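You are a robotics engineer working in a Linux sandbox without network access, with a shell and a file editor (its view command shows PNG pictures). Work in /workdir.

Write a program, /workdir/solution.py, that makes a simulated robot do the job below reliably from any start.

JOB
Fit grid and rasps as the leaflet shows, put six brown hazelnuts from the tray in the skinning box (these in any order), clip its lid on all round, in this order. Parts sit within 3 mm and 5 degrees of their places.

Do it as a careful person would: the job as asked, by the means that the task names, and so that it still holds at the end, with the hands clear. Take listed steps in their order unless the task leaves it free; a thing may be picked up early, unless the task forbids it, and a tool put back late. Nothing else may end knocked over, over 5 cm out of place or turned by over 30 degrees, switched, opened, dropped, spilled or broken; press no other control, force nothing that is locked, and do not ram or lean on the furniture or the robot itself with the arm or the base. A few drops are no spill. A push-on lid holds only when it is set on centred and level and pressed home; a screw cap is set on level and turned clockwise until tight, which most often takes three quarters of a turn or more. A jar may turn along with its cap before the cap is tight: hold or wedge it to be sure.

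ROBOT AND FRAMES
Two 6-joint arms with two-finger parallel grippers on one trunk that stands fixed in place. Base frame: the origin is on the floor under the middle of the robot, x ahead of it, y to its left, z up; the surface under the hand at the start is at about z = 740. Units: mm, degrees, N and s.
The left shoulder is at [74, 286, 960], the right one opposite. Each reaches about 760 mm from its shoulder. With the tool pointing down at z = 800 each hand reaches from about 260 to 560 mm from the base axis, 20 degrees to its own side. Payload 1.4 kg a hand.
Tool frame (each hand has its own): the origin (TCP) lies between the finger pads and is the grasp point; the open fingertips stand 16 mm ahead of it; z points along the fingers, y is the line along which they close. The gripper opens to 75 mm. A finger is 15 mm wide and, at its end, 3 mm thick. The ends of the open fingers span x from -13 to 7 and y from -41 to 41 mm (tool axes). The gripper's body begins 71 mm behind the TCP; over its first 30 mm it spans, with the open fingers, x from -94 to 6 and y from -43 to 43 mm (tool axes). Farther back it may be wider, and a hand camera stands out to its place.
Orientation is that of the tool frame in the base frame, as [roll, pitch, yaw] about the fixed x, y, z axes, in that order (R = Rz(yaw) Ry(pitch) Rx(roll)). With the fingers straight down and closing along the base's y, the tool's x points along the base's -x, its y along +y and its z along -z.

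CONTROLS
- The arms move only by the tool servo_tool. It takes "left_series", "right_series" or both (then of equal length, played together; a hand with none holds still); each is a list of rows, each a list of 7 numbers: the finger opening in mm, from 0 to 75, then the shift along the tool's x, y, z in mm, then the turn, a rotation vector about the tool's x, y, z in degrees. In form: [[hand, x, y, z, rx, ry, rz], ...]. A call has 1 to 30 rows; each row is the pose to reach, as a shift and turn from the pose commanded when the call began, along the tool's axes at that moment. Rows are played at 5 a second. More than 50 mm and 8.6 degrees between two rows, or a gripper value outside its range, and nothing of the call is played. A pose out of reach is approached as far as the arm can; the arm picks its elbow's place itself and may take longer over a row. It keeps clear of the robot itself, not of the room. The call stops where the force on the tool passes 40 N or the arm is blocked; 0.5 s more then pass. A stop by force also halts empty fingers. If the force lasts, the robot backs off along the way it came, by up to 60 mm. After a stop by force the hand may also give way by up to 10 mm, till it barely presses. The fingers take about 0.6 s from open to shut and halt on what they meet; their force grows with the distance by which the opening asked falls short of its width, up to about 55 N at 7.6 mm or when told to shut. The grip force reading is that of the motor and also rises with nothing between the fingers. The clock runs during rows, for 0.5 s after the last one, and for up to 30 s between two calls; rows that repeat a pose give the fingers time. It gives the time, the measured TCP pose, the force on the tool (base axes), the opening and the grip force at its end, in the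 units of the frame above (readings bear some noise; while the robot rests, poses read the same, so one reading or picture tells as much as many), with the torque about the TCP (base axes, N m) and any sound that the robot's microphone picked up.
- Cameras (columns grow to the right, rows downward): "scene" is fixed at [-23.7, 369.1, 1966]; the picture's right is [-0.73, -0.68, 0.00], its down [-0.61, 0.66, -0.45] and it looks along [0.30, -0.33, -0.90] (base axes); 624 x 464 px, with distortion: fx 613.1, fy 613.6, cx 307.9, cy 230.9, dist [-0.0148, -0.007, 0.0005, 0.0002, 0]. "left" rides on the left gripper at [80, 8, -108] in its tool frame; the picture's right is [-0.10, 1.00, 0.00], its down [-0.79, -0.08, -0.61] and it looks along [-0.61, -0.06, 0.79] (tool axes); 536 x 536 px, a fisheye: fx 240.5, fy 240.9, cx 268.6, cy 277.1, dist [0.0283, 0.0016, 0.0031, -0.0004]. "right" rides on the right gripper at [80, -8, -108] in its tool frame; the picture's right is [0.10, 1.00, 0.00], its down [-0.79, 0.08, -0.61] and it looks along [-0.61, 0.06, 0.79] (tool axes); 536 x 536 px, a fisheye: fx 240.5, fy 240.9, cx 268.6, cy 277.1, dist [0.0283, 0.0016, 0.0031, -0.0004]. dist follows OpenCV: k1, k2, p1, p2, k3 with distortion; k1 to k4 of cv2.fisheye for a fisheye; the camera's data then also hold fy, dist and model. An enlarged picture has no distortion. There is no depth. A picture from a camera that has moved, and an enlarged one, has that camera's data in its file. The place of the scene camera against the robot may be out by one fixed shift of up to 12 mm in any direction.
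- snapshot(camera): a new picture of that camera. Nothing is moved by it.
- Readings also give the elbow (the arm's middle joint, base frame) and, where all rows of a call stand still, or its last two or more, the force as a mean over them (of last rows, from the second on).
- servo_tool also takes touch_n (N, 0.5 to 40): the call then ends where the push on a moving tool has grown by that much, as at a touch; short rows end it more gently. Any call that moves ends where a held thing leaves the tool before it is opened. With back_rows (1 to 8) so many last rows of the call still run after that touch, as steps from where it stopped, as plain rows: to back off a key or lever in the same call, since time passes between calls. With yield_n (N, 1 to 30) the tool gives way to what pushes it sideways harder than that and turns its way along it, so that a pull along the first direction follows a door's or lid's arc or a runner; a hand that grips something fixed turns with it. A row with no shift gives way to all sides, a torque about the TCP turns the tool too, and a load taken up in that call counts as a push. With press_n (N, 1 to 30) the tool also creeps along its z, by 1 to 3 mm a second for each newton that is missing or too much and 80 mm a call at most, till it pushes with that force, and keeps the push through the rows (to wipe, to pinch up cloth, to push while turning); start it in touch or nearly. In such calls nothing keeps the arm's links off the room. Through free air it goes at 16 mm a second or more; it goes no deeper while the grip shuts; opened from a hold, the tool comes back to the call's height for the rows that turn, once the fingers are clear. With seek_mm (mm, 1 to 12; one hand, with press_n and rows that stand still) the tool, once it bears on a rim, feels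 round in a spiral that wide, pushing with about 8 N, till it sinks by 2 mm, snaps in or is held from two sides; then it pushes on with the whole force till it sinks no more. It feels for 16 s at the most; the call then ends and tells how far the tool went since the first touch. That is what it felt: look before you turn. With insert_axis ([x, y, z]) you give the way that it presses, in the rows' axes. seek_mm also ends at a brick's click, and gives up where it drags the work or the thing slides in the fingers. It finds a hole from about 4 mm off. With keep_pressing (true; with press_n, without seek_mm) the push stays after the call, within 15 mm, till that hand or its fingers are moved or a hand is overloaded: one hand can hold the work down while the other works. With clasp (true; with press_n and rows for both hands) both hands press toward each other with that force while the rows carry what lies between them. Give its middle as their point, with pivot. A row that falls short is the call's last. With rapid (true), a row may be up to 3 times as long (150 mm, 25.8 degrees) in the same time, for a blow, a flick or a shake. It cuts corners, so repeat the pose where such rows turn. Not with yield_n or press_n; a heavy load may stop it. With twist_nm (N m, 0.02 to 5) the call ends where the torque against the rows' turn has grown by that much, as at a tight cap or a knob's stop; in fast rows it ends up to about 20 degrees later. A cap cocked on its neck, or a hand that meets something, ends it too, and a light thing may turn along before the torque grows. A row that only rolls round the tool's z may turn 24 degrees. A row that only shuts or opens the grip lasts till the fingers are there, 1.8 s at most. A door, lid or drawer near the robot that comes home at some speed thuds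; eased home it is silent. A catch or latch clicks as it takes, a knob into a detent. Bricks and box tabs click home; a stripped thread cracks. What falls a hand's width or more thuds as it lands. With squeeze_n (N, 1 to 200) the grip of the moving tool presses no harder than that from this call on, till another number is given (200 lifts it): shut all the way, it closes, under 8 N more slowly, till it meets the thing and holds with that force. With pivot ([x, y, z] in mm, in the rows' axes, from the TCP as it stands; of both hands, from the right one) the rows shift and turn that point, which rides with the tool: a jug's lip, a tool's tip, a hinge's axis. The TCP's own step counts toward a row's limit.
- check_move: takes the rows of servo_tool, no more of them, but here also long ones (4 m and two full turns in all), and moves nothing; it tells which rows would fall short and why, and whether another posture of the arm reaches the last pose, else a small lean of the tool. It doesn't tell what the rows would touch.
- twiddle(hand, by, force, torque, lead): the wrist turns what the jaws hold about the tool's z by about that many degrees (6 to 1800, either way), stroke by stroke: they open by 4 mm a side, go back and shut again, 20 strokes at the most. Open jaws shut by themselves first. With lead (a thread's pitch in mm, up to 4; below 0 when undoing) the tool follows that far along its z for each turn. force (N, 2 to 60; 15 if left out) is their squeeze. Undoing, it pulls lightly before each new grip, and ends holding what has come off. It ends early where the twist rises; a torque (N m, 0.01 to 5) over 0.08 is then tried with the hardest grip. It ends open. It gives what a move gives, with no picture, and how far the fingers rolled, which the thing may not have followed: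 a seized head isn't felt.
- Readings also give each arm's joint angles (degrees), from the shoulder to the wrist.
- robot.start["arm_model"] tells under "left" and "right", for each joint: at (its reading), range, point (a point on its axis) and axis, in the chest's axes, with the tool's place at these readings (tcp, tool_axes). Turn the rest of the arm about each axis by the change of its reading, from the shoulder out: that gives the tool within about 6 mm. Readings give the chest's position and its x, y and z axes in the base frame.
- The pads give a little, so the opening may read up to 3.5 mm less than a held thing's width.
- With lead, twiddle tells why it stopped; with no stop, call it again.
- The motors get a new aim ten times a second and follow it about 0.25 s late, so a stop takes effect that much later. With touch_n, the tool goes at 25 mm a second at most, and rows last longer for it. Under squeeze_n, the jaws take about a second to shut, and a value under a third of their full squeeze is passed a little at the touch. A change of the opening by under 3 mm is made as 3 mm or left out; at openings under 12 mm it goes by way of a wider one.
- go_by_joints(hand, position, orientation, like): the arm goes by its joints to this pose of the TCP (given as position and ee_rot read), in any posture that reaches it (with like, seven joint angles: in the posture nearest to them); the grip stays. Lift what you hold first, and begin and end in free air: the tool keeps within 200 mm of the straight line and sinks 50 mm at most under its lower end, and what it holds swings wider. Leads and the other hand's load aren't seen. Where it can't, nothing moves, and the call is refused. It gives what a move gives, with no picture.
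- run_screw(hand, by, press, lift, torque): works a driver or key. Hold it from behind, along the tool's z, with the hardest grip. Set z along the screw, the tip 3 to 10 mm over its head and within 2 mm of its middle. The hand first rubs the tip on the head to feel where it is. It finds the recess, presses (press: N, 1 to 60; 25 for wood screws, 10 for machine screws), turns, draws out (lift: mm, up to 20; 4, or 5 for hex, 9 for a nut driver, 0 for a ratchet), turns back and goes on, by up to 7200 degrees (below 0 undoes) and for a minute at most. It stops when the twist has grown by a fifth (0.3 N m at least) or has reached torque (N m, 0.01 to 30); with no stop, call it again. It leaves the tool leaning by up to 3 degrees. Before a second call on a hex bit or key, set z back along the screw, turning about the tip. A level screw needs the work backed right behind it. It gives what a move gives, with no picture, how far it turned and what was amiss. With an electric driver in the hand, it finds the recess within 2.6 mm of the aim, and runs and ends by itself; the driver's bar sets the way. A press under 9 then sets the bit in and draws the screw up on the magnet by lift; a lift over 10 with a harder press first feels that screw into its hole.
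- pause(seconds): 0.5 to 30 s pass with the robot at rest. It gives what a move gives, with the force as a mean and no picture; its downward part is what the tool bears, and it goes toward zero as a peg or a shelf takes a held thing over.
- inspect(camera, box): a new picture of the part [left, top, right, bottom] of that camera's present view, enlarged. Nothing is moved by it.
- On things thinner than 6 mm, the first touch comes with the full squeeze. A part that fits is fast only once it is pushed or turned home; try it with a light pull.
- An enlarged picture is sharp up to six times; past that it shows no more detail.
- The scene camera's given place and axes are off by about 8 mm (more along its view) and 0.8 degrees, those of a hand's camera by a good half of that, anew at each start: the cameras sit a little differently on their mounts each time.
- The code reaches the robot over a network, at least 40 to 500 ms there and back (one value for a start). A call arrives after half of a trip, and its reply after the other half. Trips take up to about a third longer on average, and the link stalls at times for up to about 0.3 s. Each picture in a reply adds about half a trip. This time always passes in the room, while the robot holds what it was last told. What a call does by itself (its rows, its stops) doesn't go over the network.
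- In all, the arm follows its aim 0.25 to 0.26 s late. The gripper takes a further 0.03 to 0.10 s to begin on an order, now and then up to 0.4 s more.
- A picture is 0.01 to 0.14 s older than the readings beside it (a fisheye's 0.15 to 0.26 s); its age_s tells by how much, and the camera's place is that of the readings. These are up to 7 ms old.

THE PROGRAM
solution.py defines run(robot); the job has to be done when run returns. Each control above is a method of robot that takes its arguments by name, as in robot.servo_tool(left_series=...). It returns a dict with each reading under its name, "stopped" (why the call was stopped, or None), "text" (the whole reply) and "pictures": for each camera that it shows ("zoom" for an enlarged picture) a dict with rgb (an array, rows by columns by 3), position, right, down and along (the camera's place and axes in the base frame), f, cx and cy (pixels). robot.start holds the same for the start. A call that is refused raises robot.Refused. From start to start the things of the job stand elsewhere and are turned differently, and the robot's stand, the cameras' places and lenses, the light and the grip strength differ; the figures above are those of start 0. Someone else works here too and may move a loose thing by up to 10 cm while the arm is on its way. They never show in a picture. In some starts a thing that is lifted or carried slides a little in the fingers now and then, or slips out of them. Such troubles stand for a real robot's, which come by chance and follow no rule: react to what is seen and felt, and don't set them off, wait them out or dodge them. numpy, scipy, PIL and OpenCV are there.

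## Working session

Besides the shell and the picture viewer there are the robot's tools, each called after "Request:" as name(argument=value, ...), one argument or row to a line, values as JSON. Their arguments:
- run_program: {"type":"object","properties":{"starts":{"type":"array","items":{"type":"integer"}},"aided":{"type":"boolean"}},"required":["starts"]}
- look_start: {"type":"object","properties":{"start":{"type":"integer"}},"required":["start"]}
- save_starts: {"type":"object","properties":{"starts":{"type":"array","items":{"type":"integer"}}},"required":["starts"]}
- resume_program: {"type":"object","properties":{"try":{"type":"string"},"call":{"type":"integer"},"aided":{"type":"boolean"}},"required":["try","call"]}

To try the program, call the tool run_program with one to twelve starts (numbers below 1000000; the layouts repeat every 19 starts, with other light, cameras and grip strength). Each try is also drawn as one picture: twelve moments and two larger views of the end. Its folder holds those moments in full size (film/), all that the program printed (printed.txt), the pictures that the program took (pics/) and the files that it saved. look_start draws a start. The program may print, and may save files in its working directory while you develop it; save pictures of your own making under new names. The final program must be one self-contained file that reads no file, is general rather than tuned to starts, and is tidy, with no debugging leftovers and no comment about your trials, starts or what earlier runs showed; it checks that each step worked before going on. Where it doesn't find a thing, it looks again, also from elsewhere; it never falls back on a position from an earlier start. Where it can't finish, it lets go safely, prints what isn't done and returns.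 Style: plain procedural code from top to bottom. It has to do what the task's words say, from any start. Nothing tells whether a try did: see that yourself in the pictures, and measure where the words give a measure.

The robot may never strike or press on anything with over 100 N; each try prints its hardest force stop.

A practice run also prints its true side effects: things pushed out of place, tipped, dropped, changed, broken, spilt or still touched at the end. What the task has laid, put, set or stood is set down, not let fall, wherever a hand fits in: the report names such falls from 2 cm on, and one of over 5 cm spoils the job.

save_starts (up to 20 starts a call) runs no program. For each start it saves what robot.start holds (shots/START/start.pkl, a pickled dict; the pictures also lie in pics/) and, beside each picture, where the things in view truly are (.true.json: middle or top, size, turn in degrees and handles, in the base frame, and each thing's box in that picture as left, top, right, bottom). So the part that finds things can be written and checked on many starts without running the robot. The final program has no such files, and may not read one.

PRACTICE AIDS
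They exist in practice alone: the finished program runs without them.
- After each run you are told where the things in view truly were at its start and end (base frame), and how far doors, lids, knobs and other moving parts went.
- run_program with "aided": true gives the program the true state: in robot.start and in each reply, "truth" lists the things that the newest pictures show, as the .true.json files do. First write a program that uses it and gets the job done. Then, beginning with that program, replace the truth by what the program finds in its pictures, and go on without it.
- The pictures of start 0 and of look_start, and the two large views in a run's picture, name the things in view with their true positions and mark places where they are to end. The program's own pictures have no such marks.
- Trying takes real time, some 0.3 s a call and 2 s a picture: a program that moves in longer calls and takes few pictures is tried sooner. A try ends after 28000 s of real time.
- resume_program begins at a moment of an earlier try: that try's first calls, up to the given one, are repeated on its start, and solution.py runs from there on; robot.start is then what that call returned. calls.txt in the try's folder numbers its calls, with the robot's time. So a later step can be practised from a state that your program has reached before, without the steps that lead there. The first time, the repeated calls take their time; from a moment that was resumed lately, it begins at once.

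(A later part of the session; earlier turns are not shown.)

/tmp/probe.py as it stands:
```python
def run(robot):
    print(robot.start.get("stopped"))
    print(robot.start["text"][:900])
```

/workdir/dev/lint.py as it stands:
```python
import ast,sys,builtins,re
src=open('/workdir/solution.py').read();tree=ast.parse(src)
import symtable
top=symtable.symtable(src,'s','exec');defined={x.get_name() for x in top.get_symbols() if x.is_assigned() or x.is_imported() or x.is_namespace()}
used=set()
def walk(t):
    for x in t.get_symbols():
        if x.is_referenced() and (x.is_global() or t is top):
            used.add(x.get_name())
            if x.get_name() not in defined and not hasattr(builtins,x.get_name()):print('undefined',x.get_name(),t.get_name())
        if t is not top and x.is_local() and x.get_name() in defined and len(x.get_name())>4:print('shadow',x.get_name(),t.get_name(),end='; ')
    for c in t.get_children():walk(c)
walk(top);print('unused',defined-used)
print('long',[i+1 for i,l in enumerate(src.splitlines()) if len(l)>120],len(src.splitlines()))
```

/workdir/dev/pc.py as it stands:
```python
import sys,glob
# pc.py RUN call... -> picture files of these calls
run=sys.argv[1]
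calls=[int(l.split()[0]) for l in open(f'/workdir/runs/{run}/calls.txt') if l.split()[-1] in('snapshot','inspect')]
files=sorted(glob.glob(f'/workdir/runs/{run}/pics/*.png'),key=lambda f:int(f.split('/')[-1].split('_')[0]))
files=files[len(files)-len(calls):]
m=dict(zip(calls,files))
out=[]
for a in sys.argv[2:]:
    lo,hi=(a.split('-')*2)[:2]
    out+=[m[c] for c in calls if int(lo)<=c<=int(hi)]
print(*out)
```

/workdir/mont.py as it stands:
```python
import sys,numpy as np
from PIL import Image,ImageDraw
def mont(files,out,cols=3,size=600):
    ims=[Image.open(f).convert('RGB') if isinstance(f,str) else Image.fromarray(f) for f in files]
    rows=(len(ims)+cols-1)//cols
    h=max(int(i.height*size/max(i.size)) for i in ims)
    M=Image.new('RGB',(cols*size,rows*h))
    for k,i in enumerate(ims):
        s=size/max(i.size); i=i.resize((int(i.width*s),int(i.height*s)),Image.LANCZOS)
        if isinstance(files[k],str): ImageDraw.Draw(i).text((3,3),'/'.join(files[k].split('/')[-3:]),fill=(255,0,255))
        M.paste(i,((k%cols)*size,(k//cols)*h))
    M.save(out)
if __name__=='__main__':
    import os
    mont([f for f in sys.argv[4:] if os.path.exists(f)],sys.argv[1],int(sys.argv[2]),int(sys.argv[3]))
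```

```bash
cd /workdir; cmp solution.py /tmp/clean_v5.py && echo same; awk '{printf "%s", ($4=="snapshot"?" S"$1:($4=="inspect"?" i"$1:""))}' runs/053_start155/calls.txt; echo; sed -n 1872,1965p solution.py
```

```text
same
 i1 i2 S9 S11 S13 S16 S18 S20 i24 i26 i28 i30 i31 i36 i38 i40 i42 i43 S47 S49 S51 S54 S56 S58 S60 S62 S64 S66 i68 i70 i75 i77 i78 i81 i82 i84 S85 i87 S88 i90 S91 S93 i101 i104 i105 S107 i108 S115 i116 i118 i120 i126 S142 S144 S146 S149 S151 S153 i156 S158 S160 S162 S164 i166 i167 S169 i170 i177 i178 i180 i182 i186 i188 S189 i192 S193 i195 S196 i198 S199 i201 S202 i204 S205 i212 i215 i216 S218 i219 i227 i228 i230 i232 i237 i246 i255 i257 i262 i264 S265 i268 S269 i271 S272 i274 S275 i277 S278 i280 S281 i291 i293 i295 i297 i302 i309 i312 i314 S319 i326 i328 i330 S335 i342 i344 i346 S351 i358 i360 i362 S367 i374 i376 i378 S383 i390 i392 i396 i398 S404 S405 S408 i409 S411 i412 S414 i415 S417 i418 i426 i431 i437 i442 i447 i451 i456 i461 i466 i471 i473 i480
    del things["nut"]
    let_go(hand, way=shift(z=70))


def nuts_waiting():
    """The brown nuts in the tray, and the burnt ones. Glare may hide a nut from one side."""
    for roll in (None, -60, 60):
        picture = picture_of(view(pose_of("tray"), SIDE, roll), "tray")
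        require(track(picture, "tray") or state["setbacks"] > 1, "the tray isn't where it was")
        spots = spots_on("tray", 75, 60, 9)
        brown, burnt = (find_nuts([situate(picture)], spots, colour) for colour in ("brown", "dark"))
        if brown or state["delivered"] >= NUTS:
            break
    return brown, burnt


def stray_nuts():
    """A brown nut that has rolled onto the table within reach, as a list of none or one."""
    glow = evidence(survey_pictures(), "reddish")[:, :, 2]
    glow = cv2.GaussianBlur(glow, (0, 0), 0.8) - cv2.GaussianBlur(glow, (0, 0), 4)
    places = SPACE[:, :, 2]
    glow[distance_to(places[:, :, None], blocks_of(things.keys() - {"tray", "lid"})) < 4] = 0
    for _ in range(6):
        place = places.reshape(-1, 3)[glow.argmax()]
        glow[norm(places - place, axis=2) < 25] = 0
        believe("nut", shift(*place), FREE)
        found = best_grip("nut", lambda hand, family: 0.0) and track_nut(picture_of(view(pose_of("nut")), "nut"))
        place = things.pop("nut")["T"][:3, 3]
        if found:
            return [place]
    return []


def count_nuts():
    """The number of brown nuts that are seen in the box from four sides."""
    return len(nuts_inside(*[look_at_box(view(pose_of("box"), SIDE, roll)) for roll in (None, -60, 0, 60)]))


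def fill_box():
    """Puts the next nut in, or finds that all are in. Where the tray doesn't tally with those carried, it counts."""
    if carrier_of("nut"):
        set_nut_in(carrier_of("nut"))
    brown, burnt = nuts_waiting()
    signs = (not brown, state["delivered"] >= NUTS)
    if all(signs) or any(signs) and count_nuts() >= NUTS:
        check_box()
        state["filled"] = True
    else:
        brown = brown or stray_nuts()
        require(brown, "a brown nut isn't found")
        set_nut_in(take_nut(brown, burnt))


# ------------------------------------------------------------------ the lid and its clips

def look_past_lid(hand, seat):
    """Holds the lid beside the box, so that it doesn't hide it, and measures the box."""
    above = carrying(hand, "lid", pose_of("box") @ shift(z=35) @ seat)
    aside, height = combinations((-150, -130, 130, 150), (0, 40))
    poses = shift(*np.outer(unit(above[:2, 1]), aside), height) @ above
    free = clearance(hand, joints_for(hand, poses), arms[hand]["gap"], obstacles("lid"), ["lid"])
    cost = awkwardness(hand, poses, arms[hand]["gap"], [], np.where(free > 12, (poses[:, 0, 3] + height) / 100, np.inf))
    if np.isfinite(cost.min()):
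        park(OTHER[hand])
        travel(hand, poses[cost.argmin()])
        watch(hand, "lid")
        look_at_box(hand)


def press_home(hand):
    """Presses the held lid down ever harder till it snaps on. Tells whether it did."""
    T = tool_pose(hand)
    for force in (12, 18, 24, 30):
        if "snap" in state["sounds"] or not press_down(hand, T, force):
            break
    press_down(hand, T, 0)
    return "snap" in state["sounds"]


def fit_lid():
    hand, seat = fetch("lid")
    state["sounds"] = ""
    for nudge in NUDGES:
        look_past_lid(hand, seat)
        lower_into_box(hand, "lid", shift(*nudge) @ seat, (30, 20, 11, 0))
        state["snapped"] = press_home(hand)
        if state["snapped"]:
            break
        slide(hand, shift(z=25) @ tool_pose(hand))
    require(state["snapped"], "the lid doesn't snap on")
    believe("box", upright(pose_of("lid") @ inv(seat)), FLAT)
    believe("lid", pose_of("box") @ seat, 0.3 * FREE, "box")
    things["lid"]["clips"] = [0, 0, 0, 0]
    let_go(hand)
```

View /workdir/runs/053_start155/film.png

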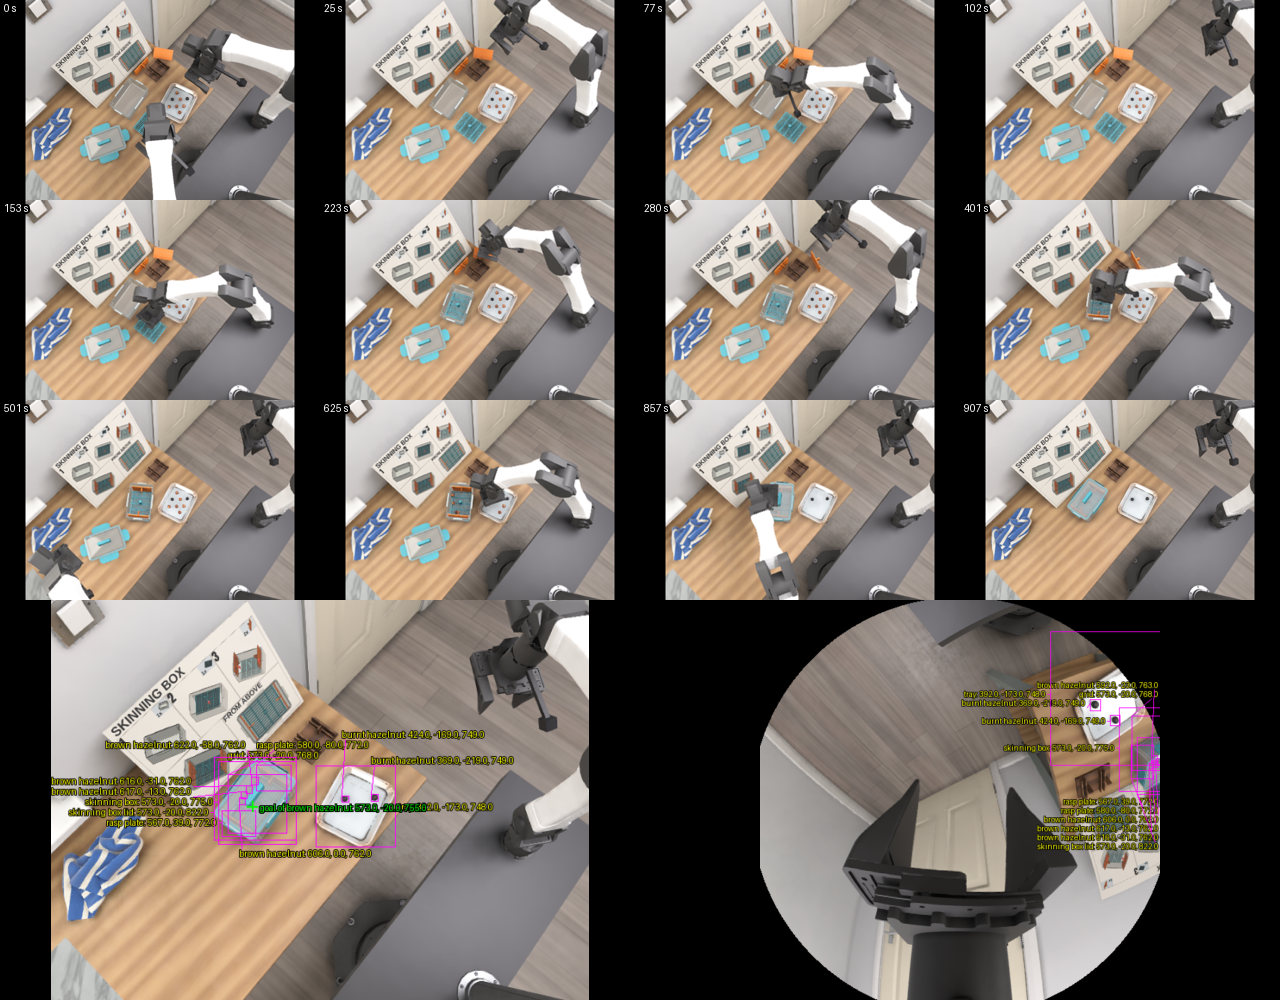

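```bash
cd /workdir; sed -n 116,143p runs/053_start155/calls.txt | awk '{printf "%s %s %s; ", $1,$2,substr($4,1,2)}'; python3 mont.py v/a.png 5 310 $(python3 dev/pc.py 053_start155 118-126 151-164) > /dev/null
```

```text
116 218.3 in; 117 223.0 se; 118 223.0 in; 119 224.7 se; 120 224.8 in; 121 226.4 se; 122 227.6 se; 123 229.0 se; 124 230.4 se; 125 232.3 se; 126 232.4 in; 127 237.6 se; 128 239.5 se; 129 241.1 se; 130 242.7 se; 131 244.2 se; 132 245.9 se; 133 247.1 se; 134 248.2 se; 135 249.4 se; 136 250.6 se; 137 253.8 se; 138 255.3 se; 139 256.9 se; 140 260.5 se; 141 263.7 se; 142 263.8 sn; 143 266.0 se; 
```

View /workdir/v/a.png

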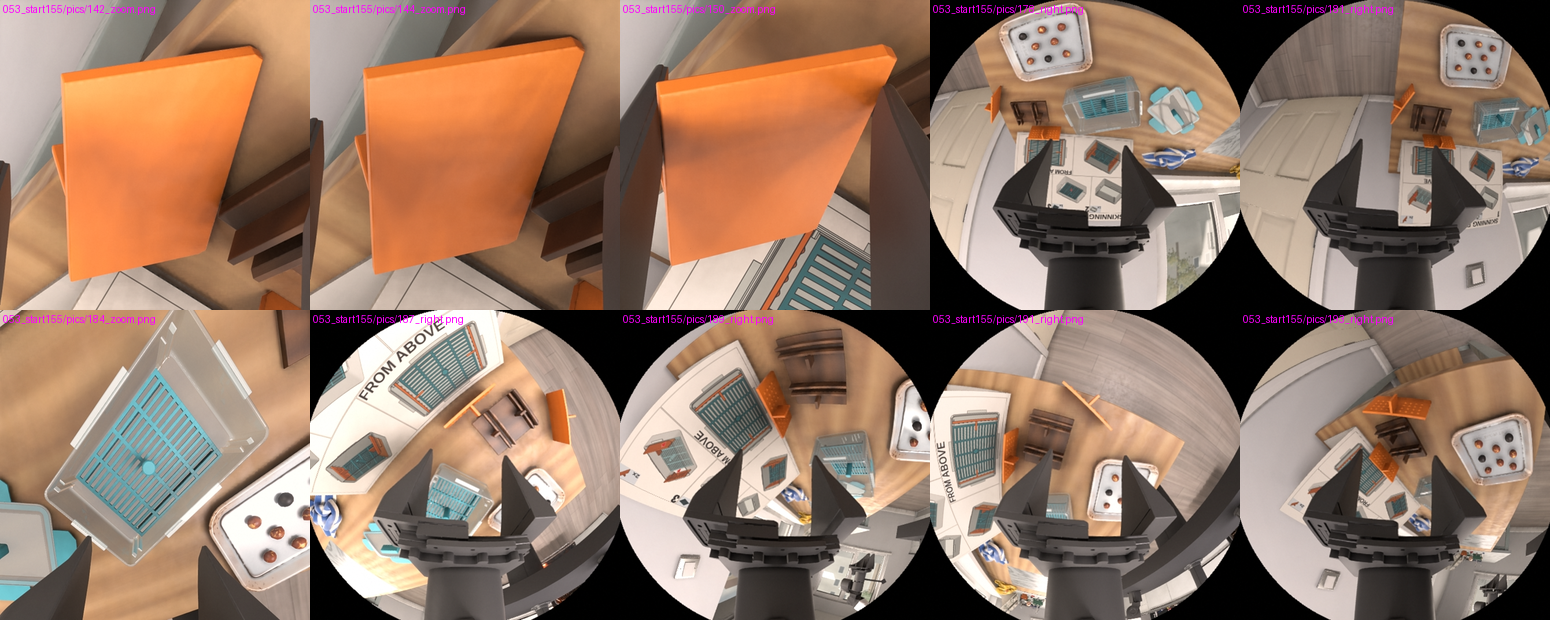

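```bash
cd /workdir; cp /tmp/probe.py solution.py
```

```text
(no output)
```

Request:
resume_program(
  try="053_start155",
  call=134,
)

```text
start 155: the program ran to its end; ended at 248 s after 0 calls; force stops 0; side effects: skin rasp1 is still touched; picture: runs/054_start155/film.png
truly, at the start (base frame, mm): skinning box middle [578.0, -32.0, 775.0], turned -82.0 degrees; grid middle [415.0, 7.0, 764.0], turned 3.0 degrees; rasp plate middle [643.0, -199.0, 768.0], turned 2.0 degrees; rasp plate middle [622.0, -336.0, 749.0], turned 119.0 degrees; brown hazelnut middle [428.0, -211.0, 749.0], turned -44.0 degrees; skinning box inside top [578.0, -32.0, 755.0], turned -82.0 degrees; brown hazelnut middle [358.0, -178.0, 749.0], turned 92.0 degrees; brown hazelnut middle [385.0, -155.0, 749.0], turned -41.0 degrees; brown hazelnut middle [411.0, -130.0, 749.0], turned -152.0 degrees; brown hazelnut middle [355.0, -141.0, 749.0], turned -17.0 degrees; brown hazelnut middle [393.0, -194.0, 749.0], turned 129.0 degrees; skinning box lid middle [528.0, 199.0, 757.0], turned -119.0 degrees; burnt hazelnut middle [369.0, -219.0, 749.0], turned 76.0 degrees; tray middle [392.0, -173.0, 748.0], turned 103.0 degrees; burnt hazelnut middle [424.0, -169.0, 749.0], turned 11.0 degrees; skinning box right clip middle [479.0, 108.0, 746.0], turned to 0.0 degrees (shut 0.0, open 90.0)
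truly, at the end (base frame, mm): skinning box middle [528.0, -35.0, 775.0], turned -68.0 degrees; grid middle [526.0, -34.0, 768.0], turned -68.0 degrees; rasp plate middle [643.0, -199.0, 768.0], turned 2.0 degrees; rasp plate middle [539.0, -333.0, 771.0], turned 58.0 degrees; brown hazelnut middle [428.0, -211.0, 749.0], turned -44.0 degrees; skinning box inside top [528.0, -35.0, 755.0], turned -68.0 degrees; brown hazelnut middle [358.0, -178.0, 749.0], turned 92.0 degrees; brown hazelnut middle [385.0, -155.0, 749.0], turned -41.0 degrees; brown hazelnut middle [411.0, -130.0, 749.0], turned -152.0 degrees; brown hazelnut middle [355.0, -141.0, 749.0], turned -17.0 degrees; brown hazelnut middle [393.0, -194.0, 749.0], turned 129.0 degrees; skinning box lid middle [528.0, 199.0, 757.0], turned -119.0 degrees; plate rack middle [588.0, -241.0, 759.0], turned -89.0 degrees; burnt hazelnut middle [424.0, -169.0, 749.0], turned 11.0 degrees; burnt hazelnut middle [369.0, -219.0, 749.0], turned 76.0 degrees; tray middle [392.0, -173.0, 748.0], turned 103.0 degrees
truly, parts that move: skinning box right clip turns from 0 (shut) to 90 (open) degrees: 0 at the start, 0 to 0 on the way, 0 at the end; skinning box front clip turns from 0 (shut) to 90 (open) degrees: 0 at the start, 0 to 0 on the way, 0 at the end; skinning box left clip turns from 0 (shut) to 90 (open) degrees: 0 at the start, 0 to 0 on the way, 0 at the end; skinning box back clip turns from 0 (shut) to 90 (open) degrees: 0 at the start, 0 to 0 on the way, 0 at the end
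None
t: 248.2
left_position: [270.2, 471.5, 973.4]
left_ee_rot: [-179.9, 9.8, -140.0]
left_ft_force: [-1.4, -0.4, 0.2]
left_mean force: [-1.56, -0.45, -0.36]
left_wrist_torque: [-0.05, 0.0, -0.04]
left_finger_gap: 75.0
left_grip_force: 0.1
left_joint angles: [-39.3, 0.3, 0.0, 104.9, 65.0, 90.0, 0.7]
left_elbow: [77.0, 314.0, 1224.0]
right_position: [516.8, -298.6, 804.2]
right_ee_rot: [-168.9, 28.5, 151.2]
right_ft_force: [0.4, -0.1, 8.8]
right_mean force: [0.52, 0.4, 9.01]
right_wrist_torque: [0.13, 0.15, -0.02]
right_finger_gap: 2.8
right_grip_force: 60.1
right_joint angles: [6.3, 41.7, 0.0, 90.0, 30.8, 115.3, 34.0]
right_elbow: [254.1, -278.9, 1157.2]
left joints allow a turn about the tool's z of: [120.0, -120.0]
chest position: [-0.1, 0.1, 960.0]
chest axes: [[1.0, 0.0, 0.0001], [0.0, 1.0, -0.0001], [-0.0001, 0.0001, 1.0]]
```

```bash
cd /workdir; cp /tmp/clean_v5.py solution.py; cmp solution.py runs/053_start155/solution.py && cmp solution.py runs/052_start122/solution.py && echo "solution.py is the tested version"; python3 dev/lint.py; grep -n "^import\|^from\|print(" solution.py; grep -nic "truth\|pickle\|open(\|trial\|debug" solution.py
```

```text
solution.py is the tested version
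unused {'run'}
long [] 2135
1:import itertools
3:import cv2
4:import numpy as np
5:from scipy.spatial import ConvexHull
6:from scipy.spatial.transform import Rotation
2125:            print("Setback:", trouble)
2133:            print(f"The {hand} hand stays where it is:", trouble)
2135:        print("Not done:", wording)
0
```

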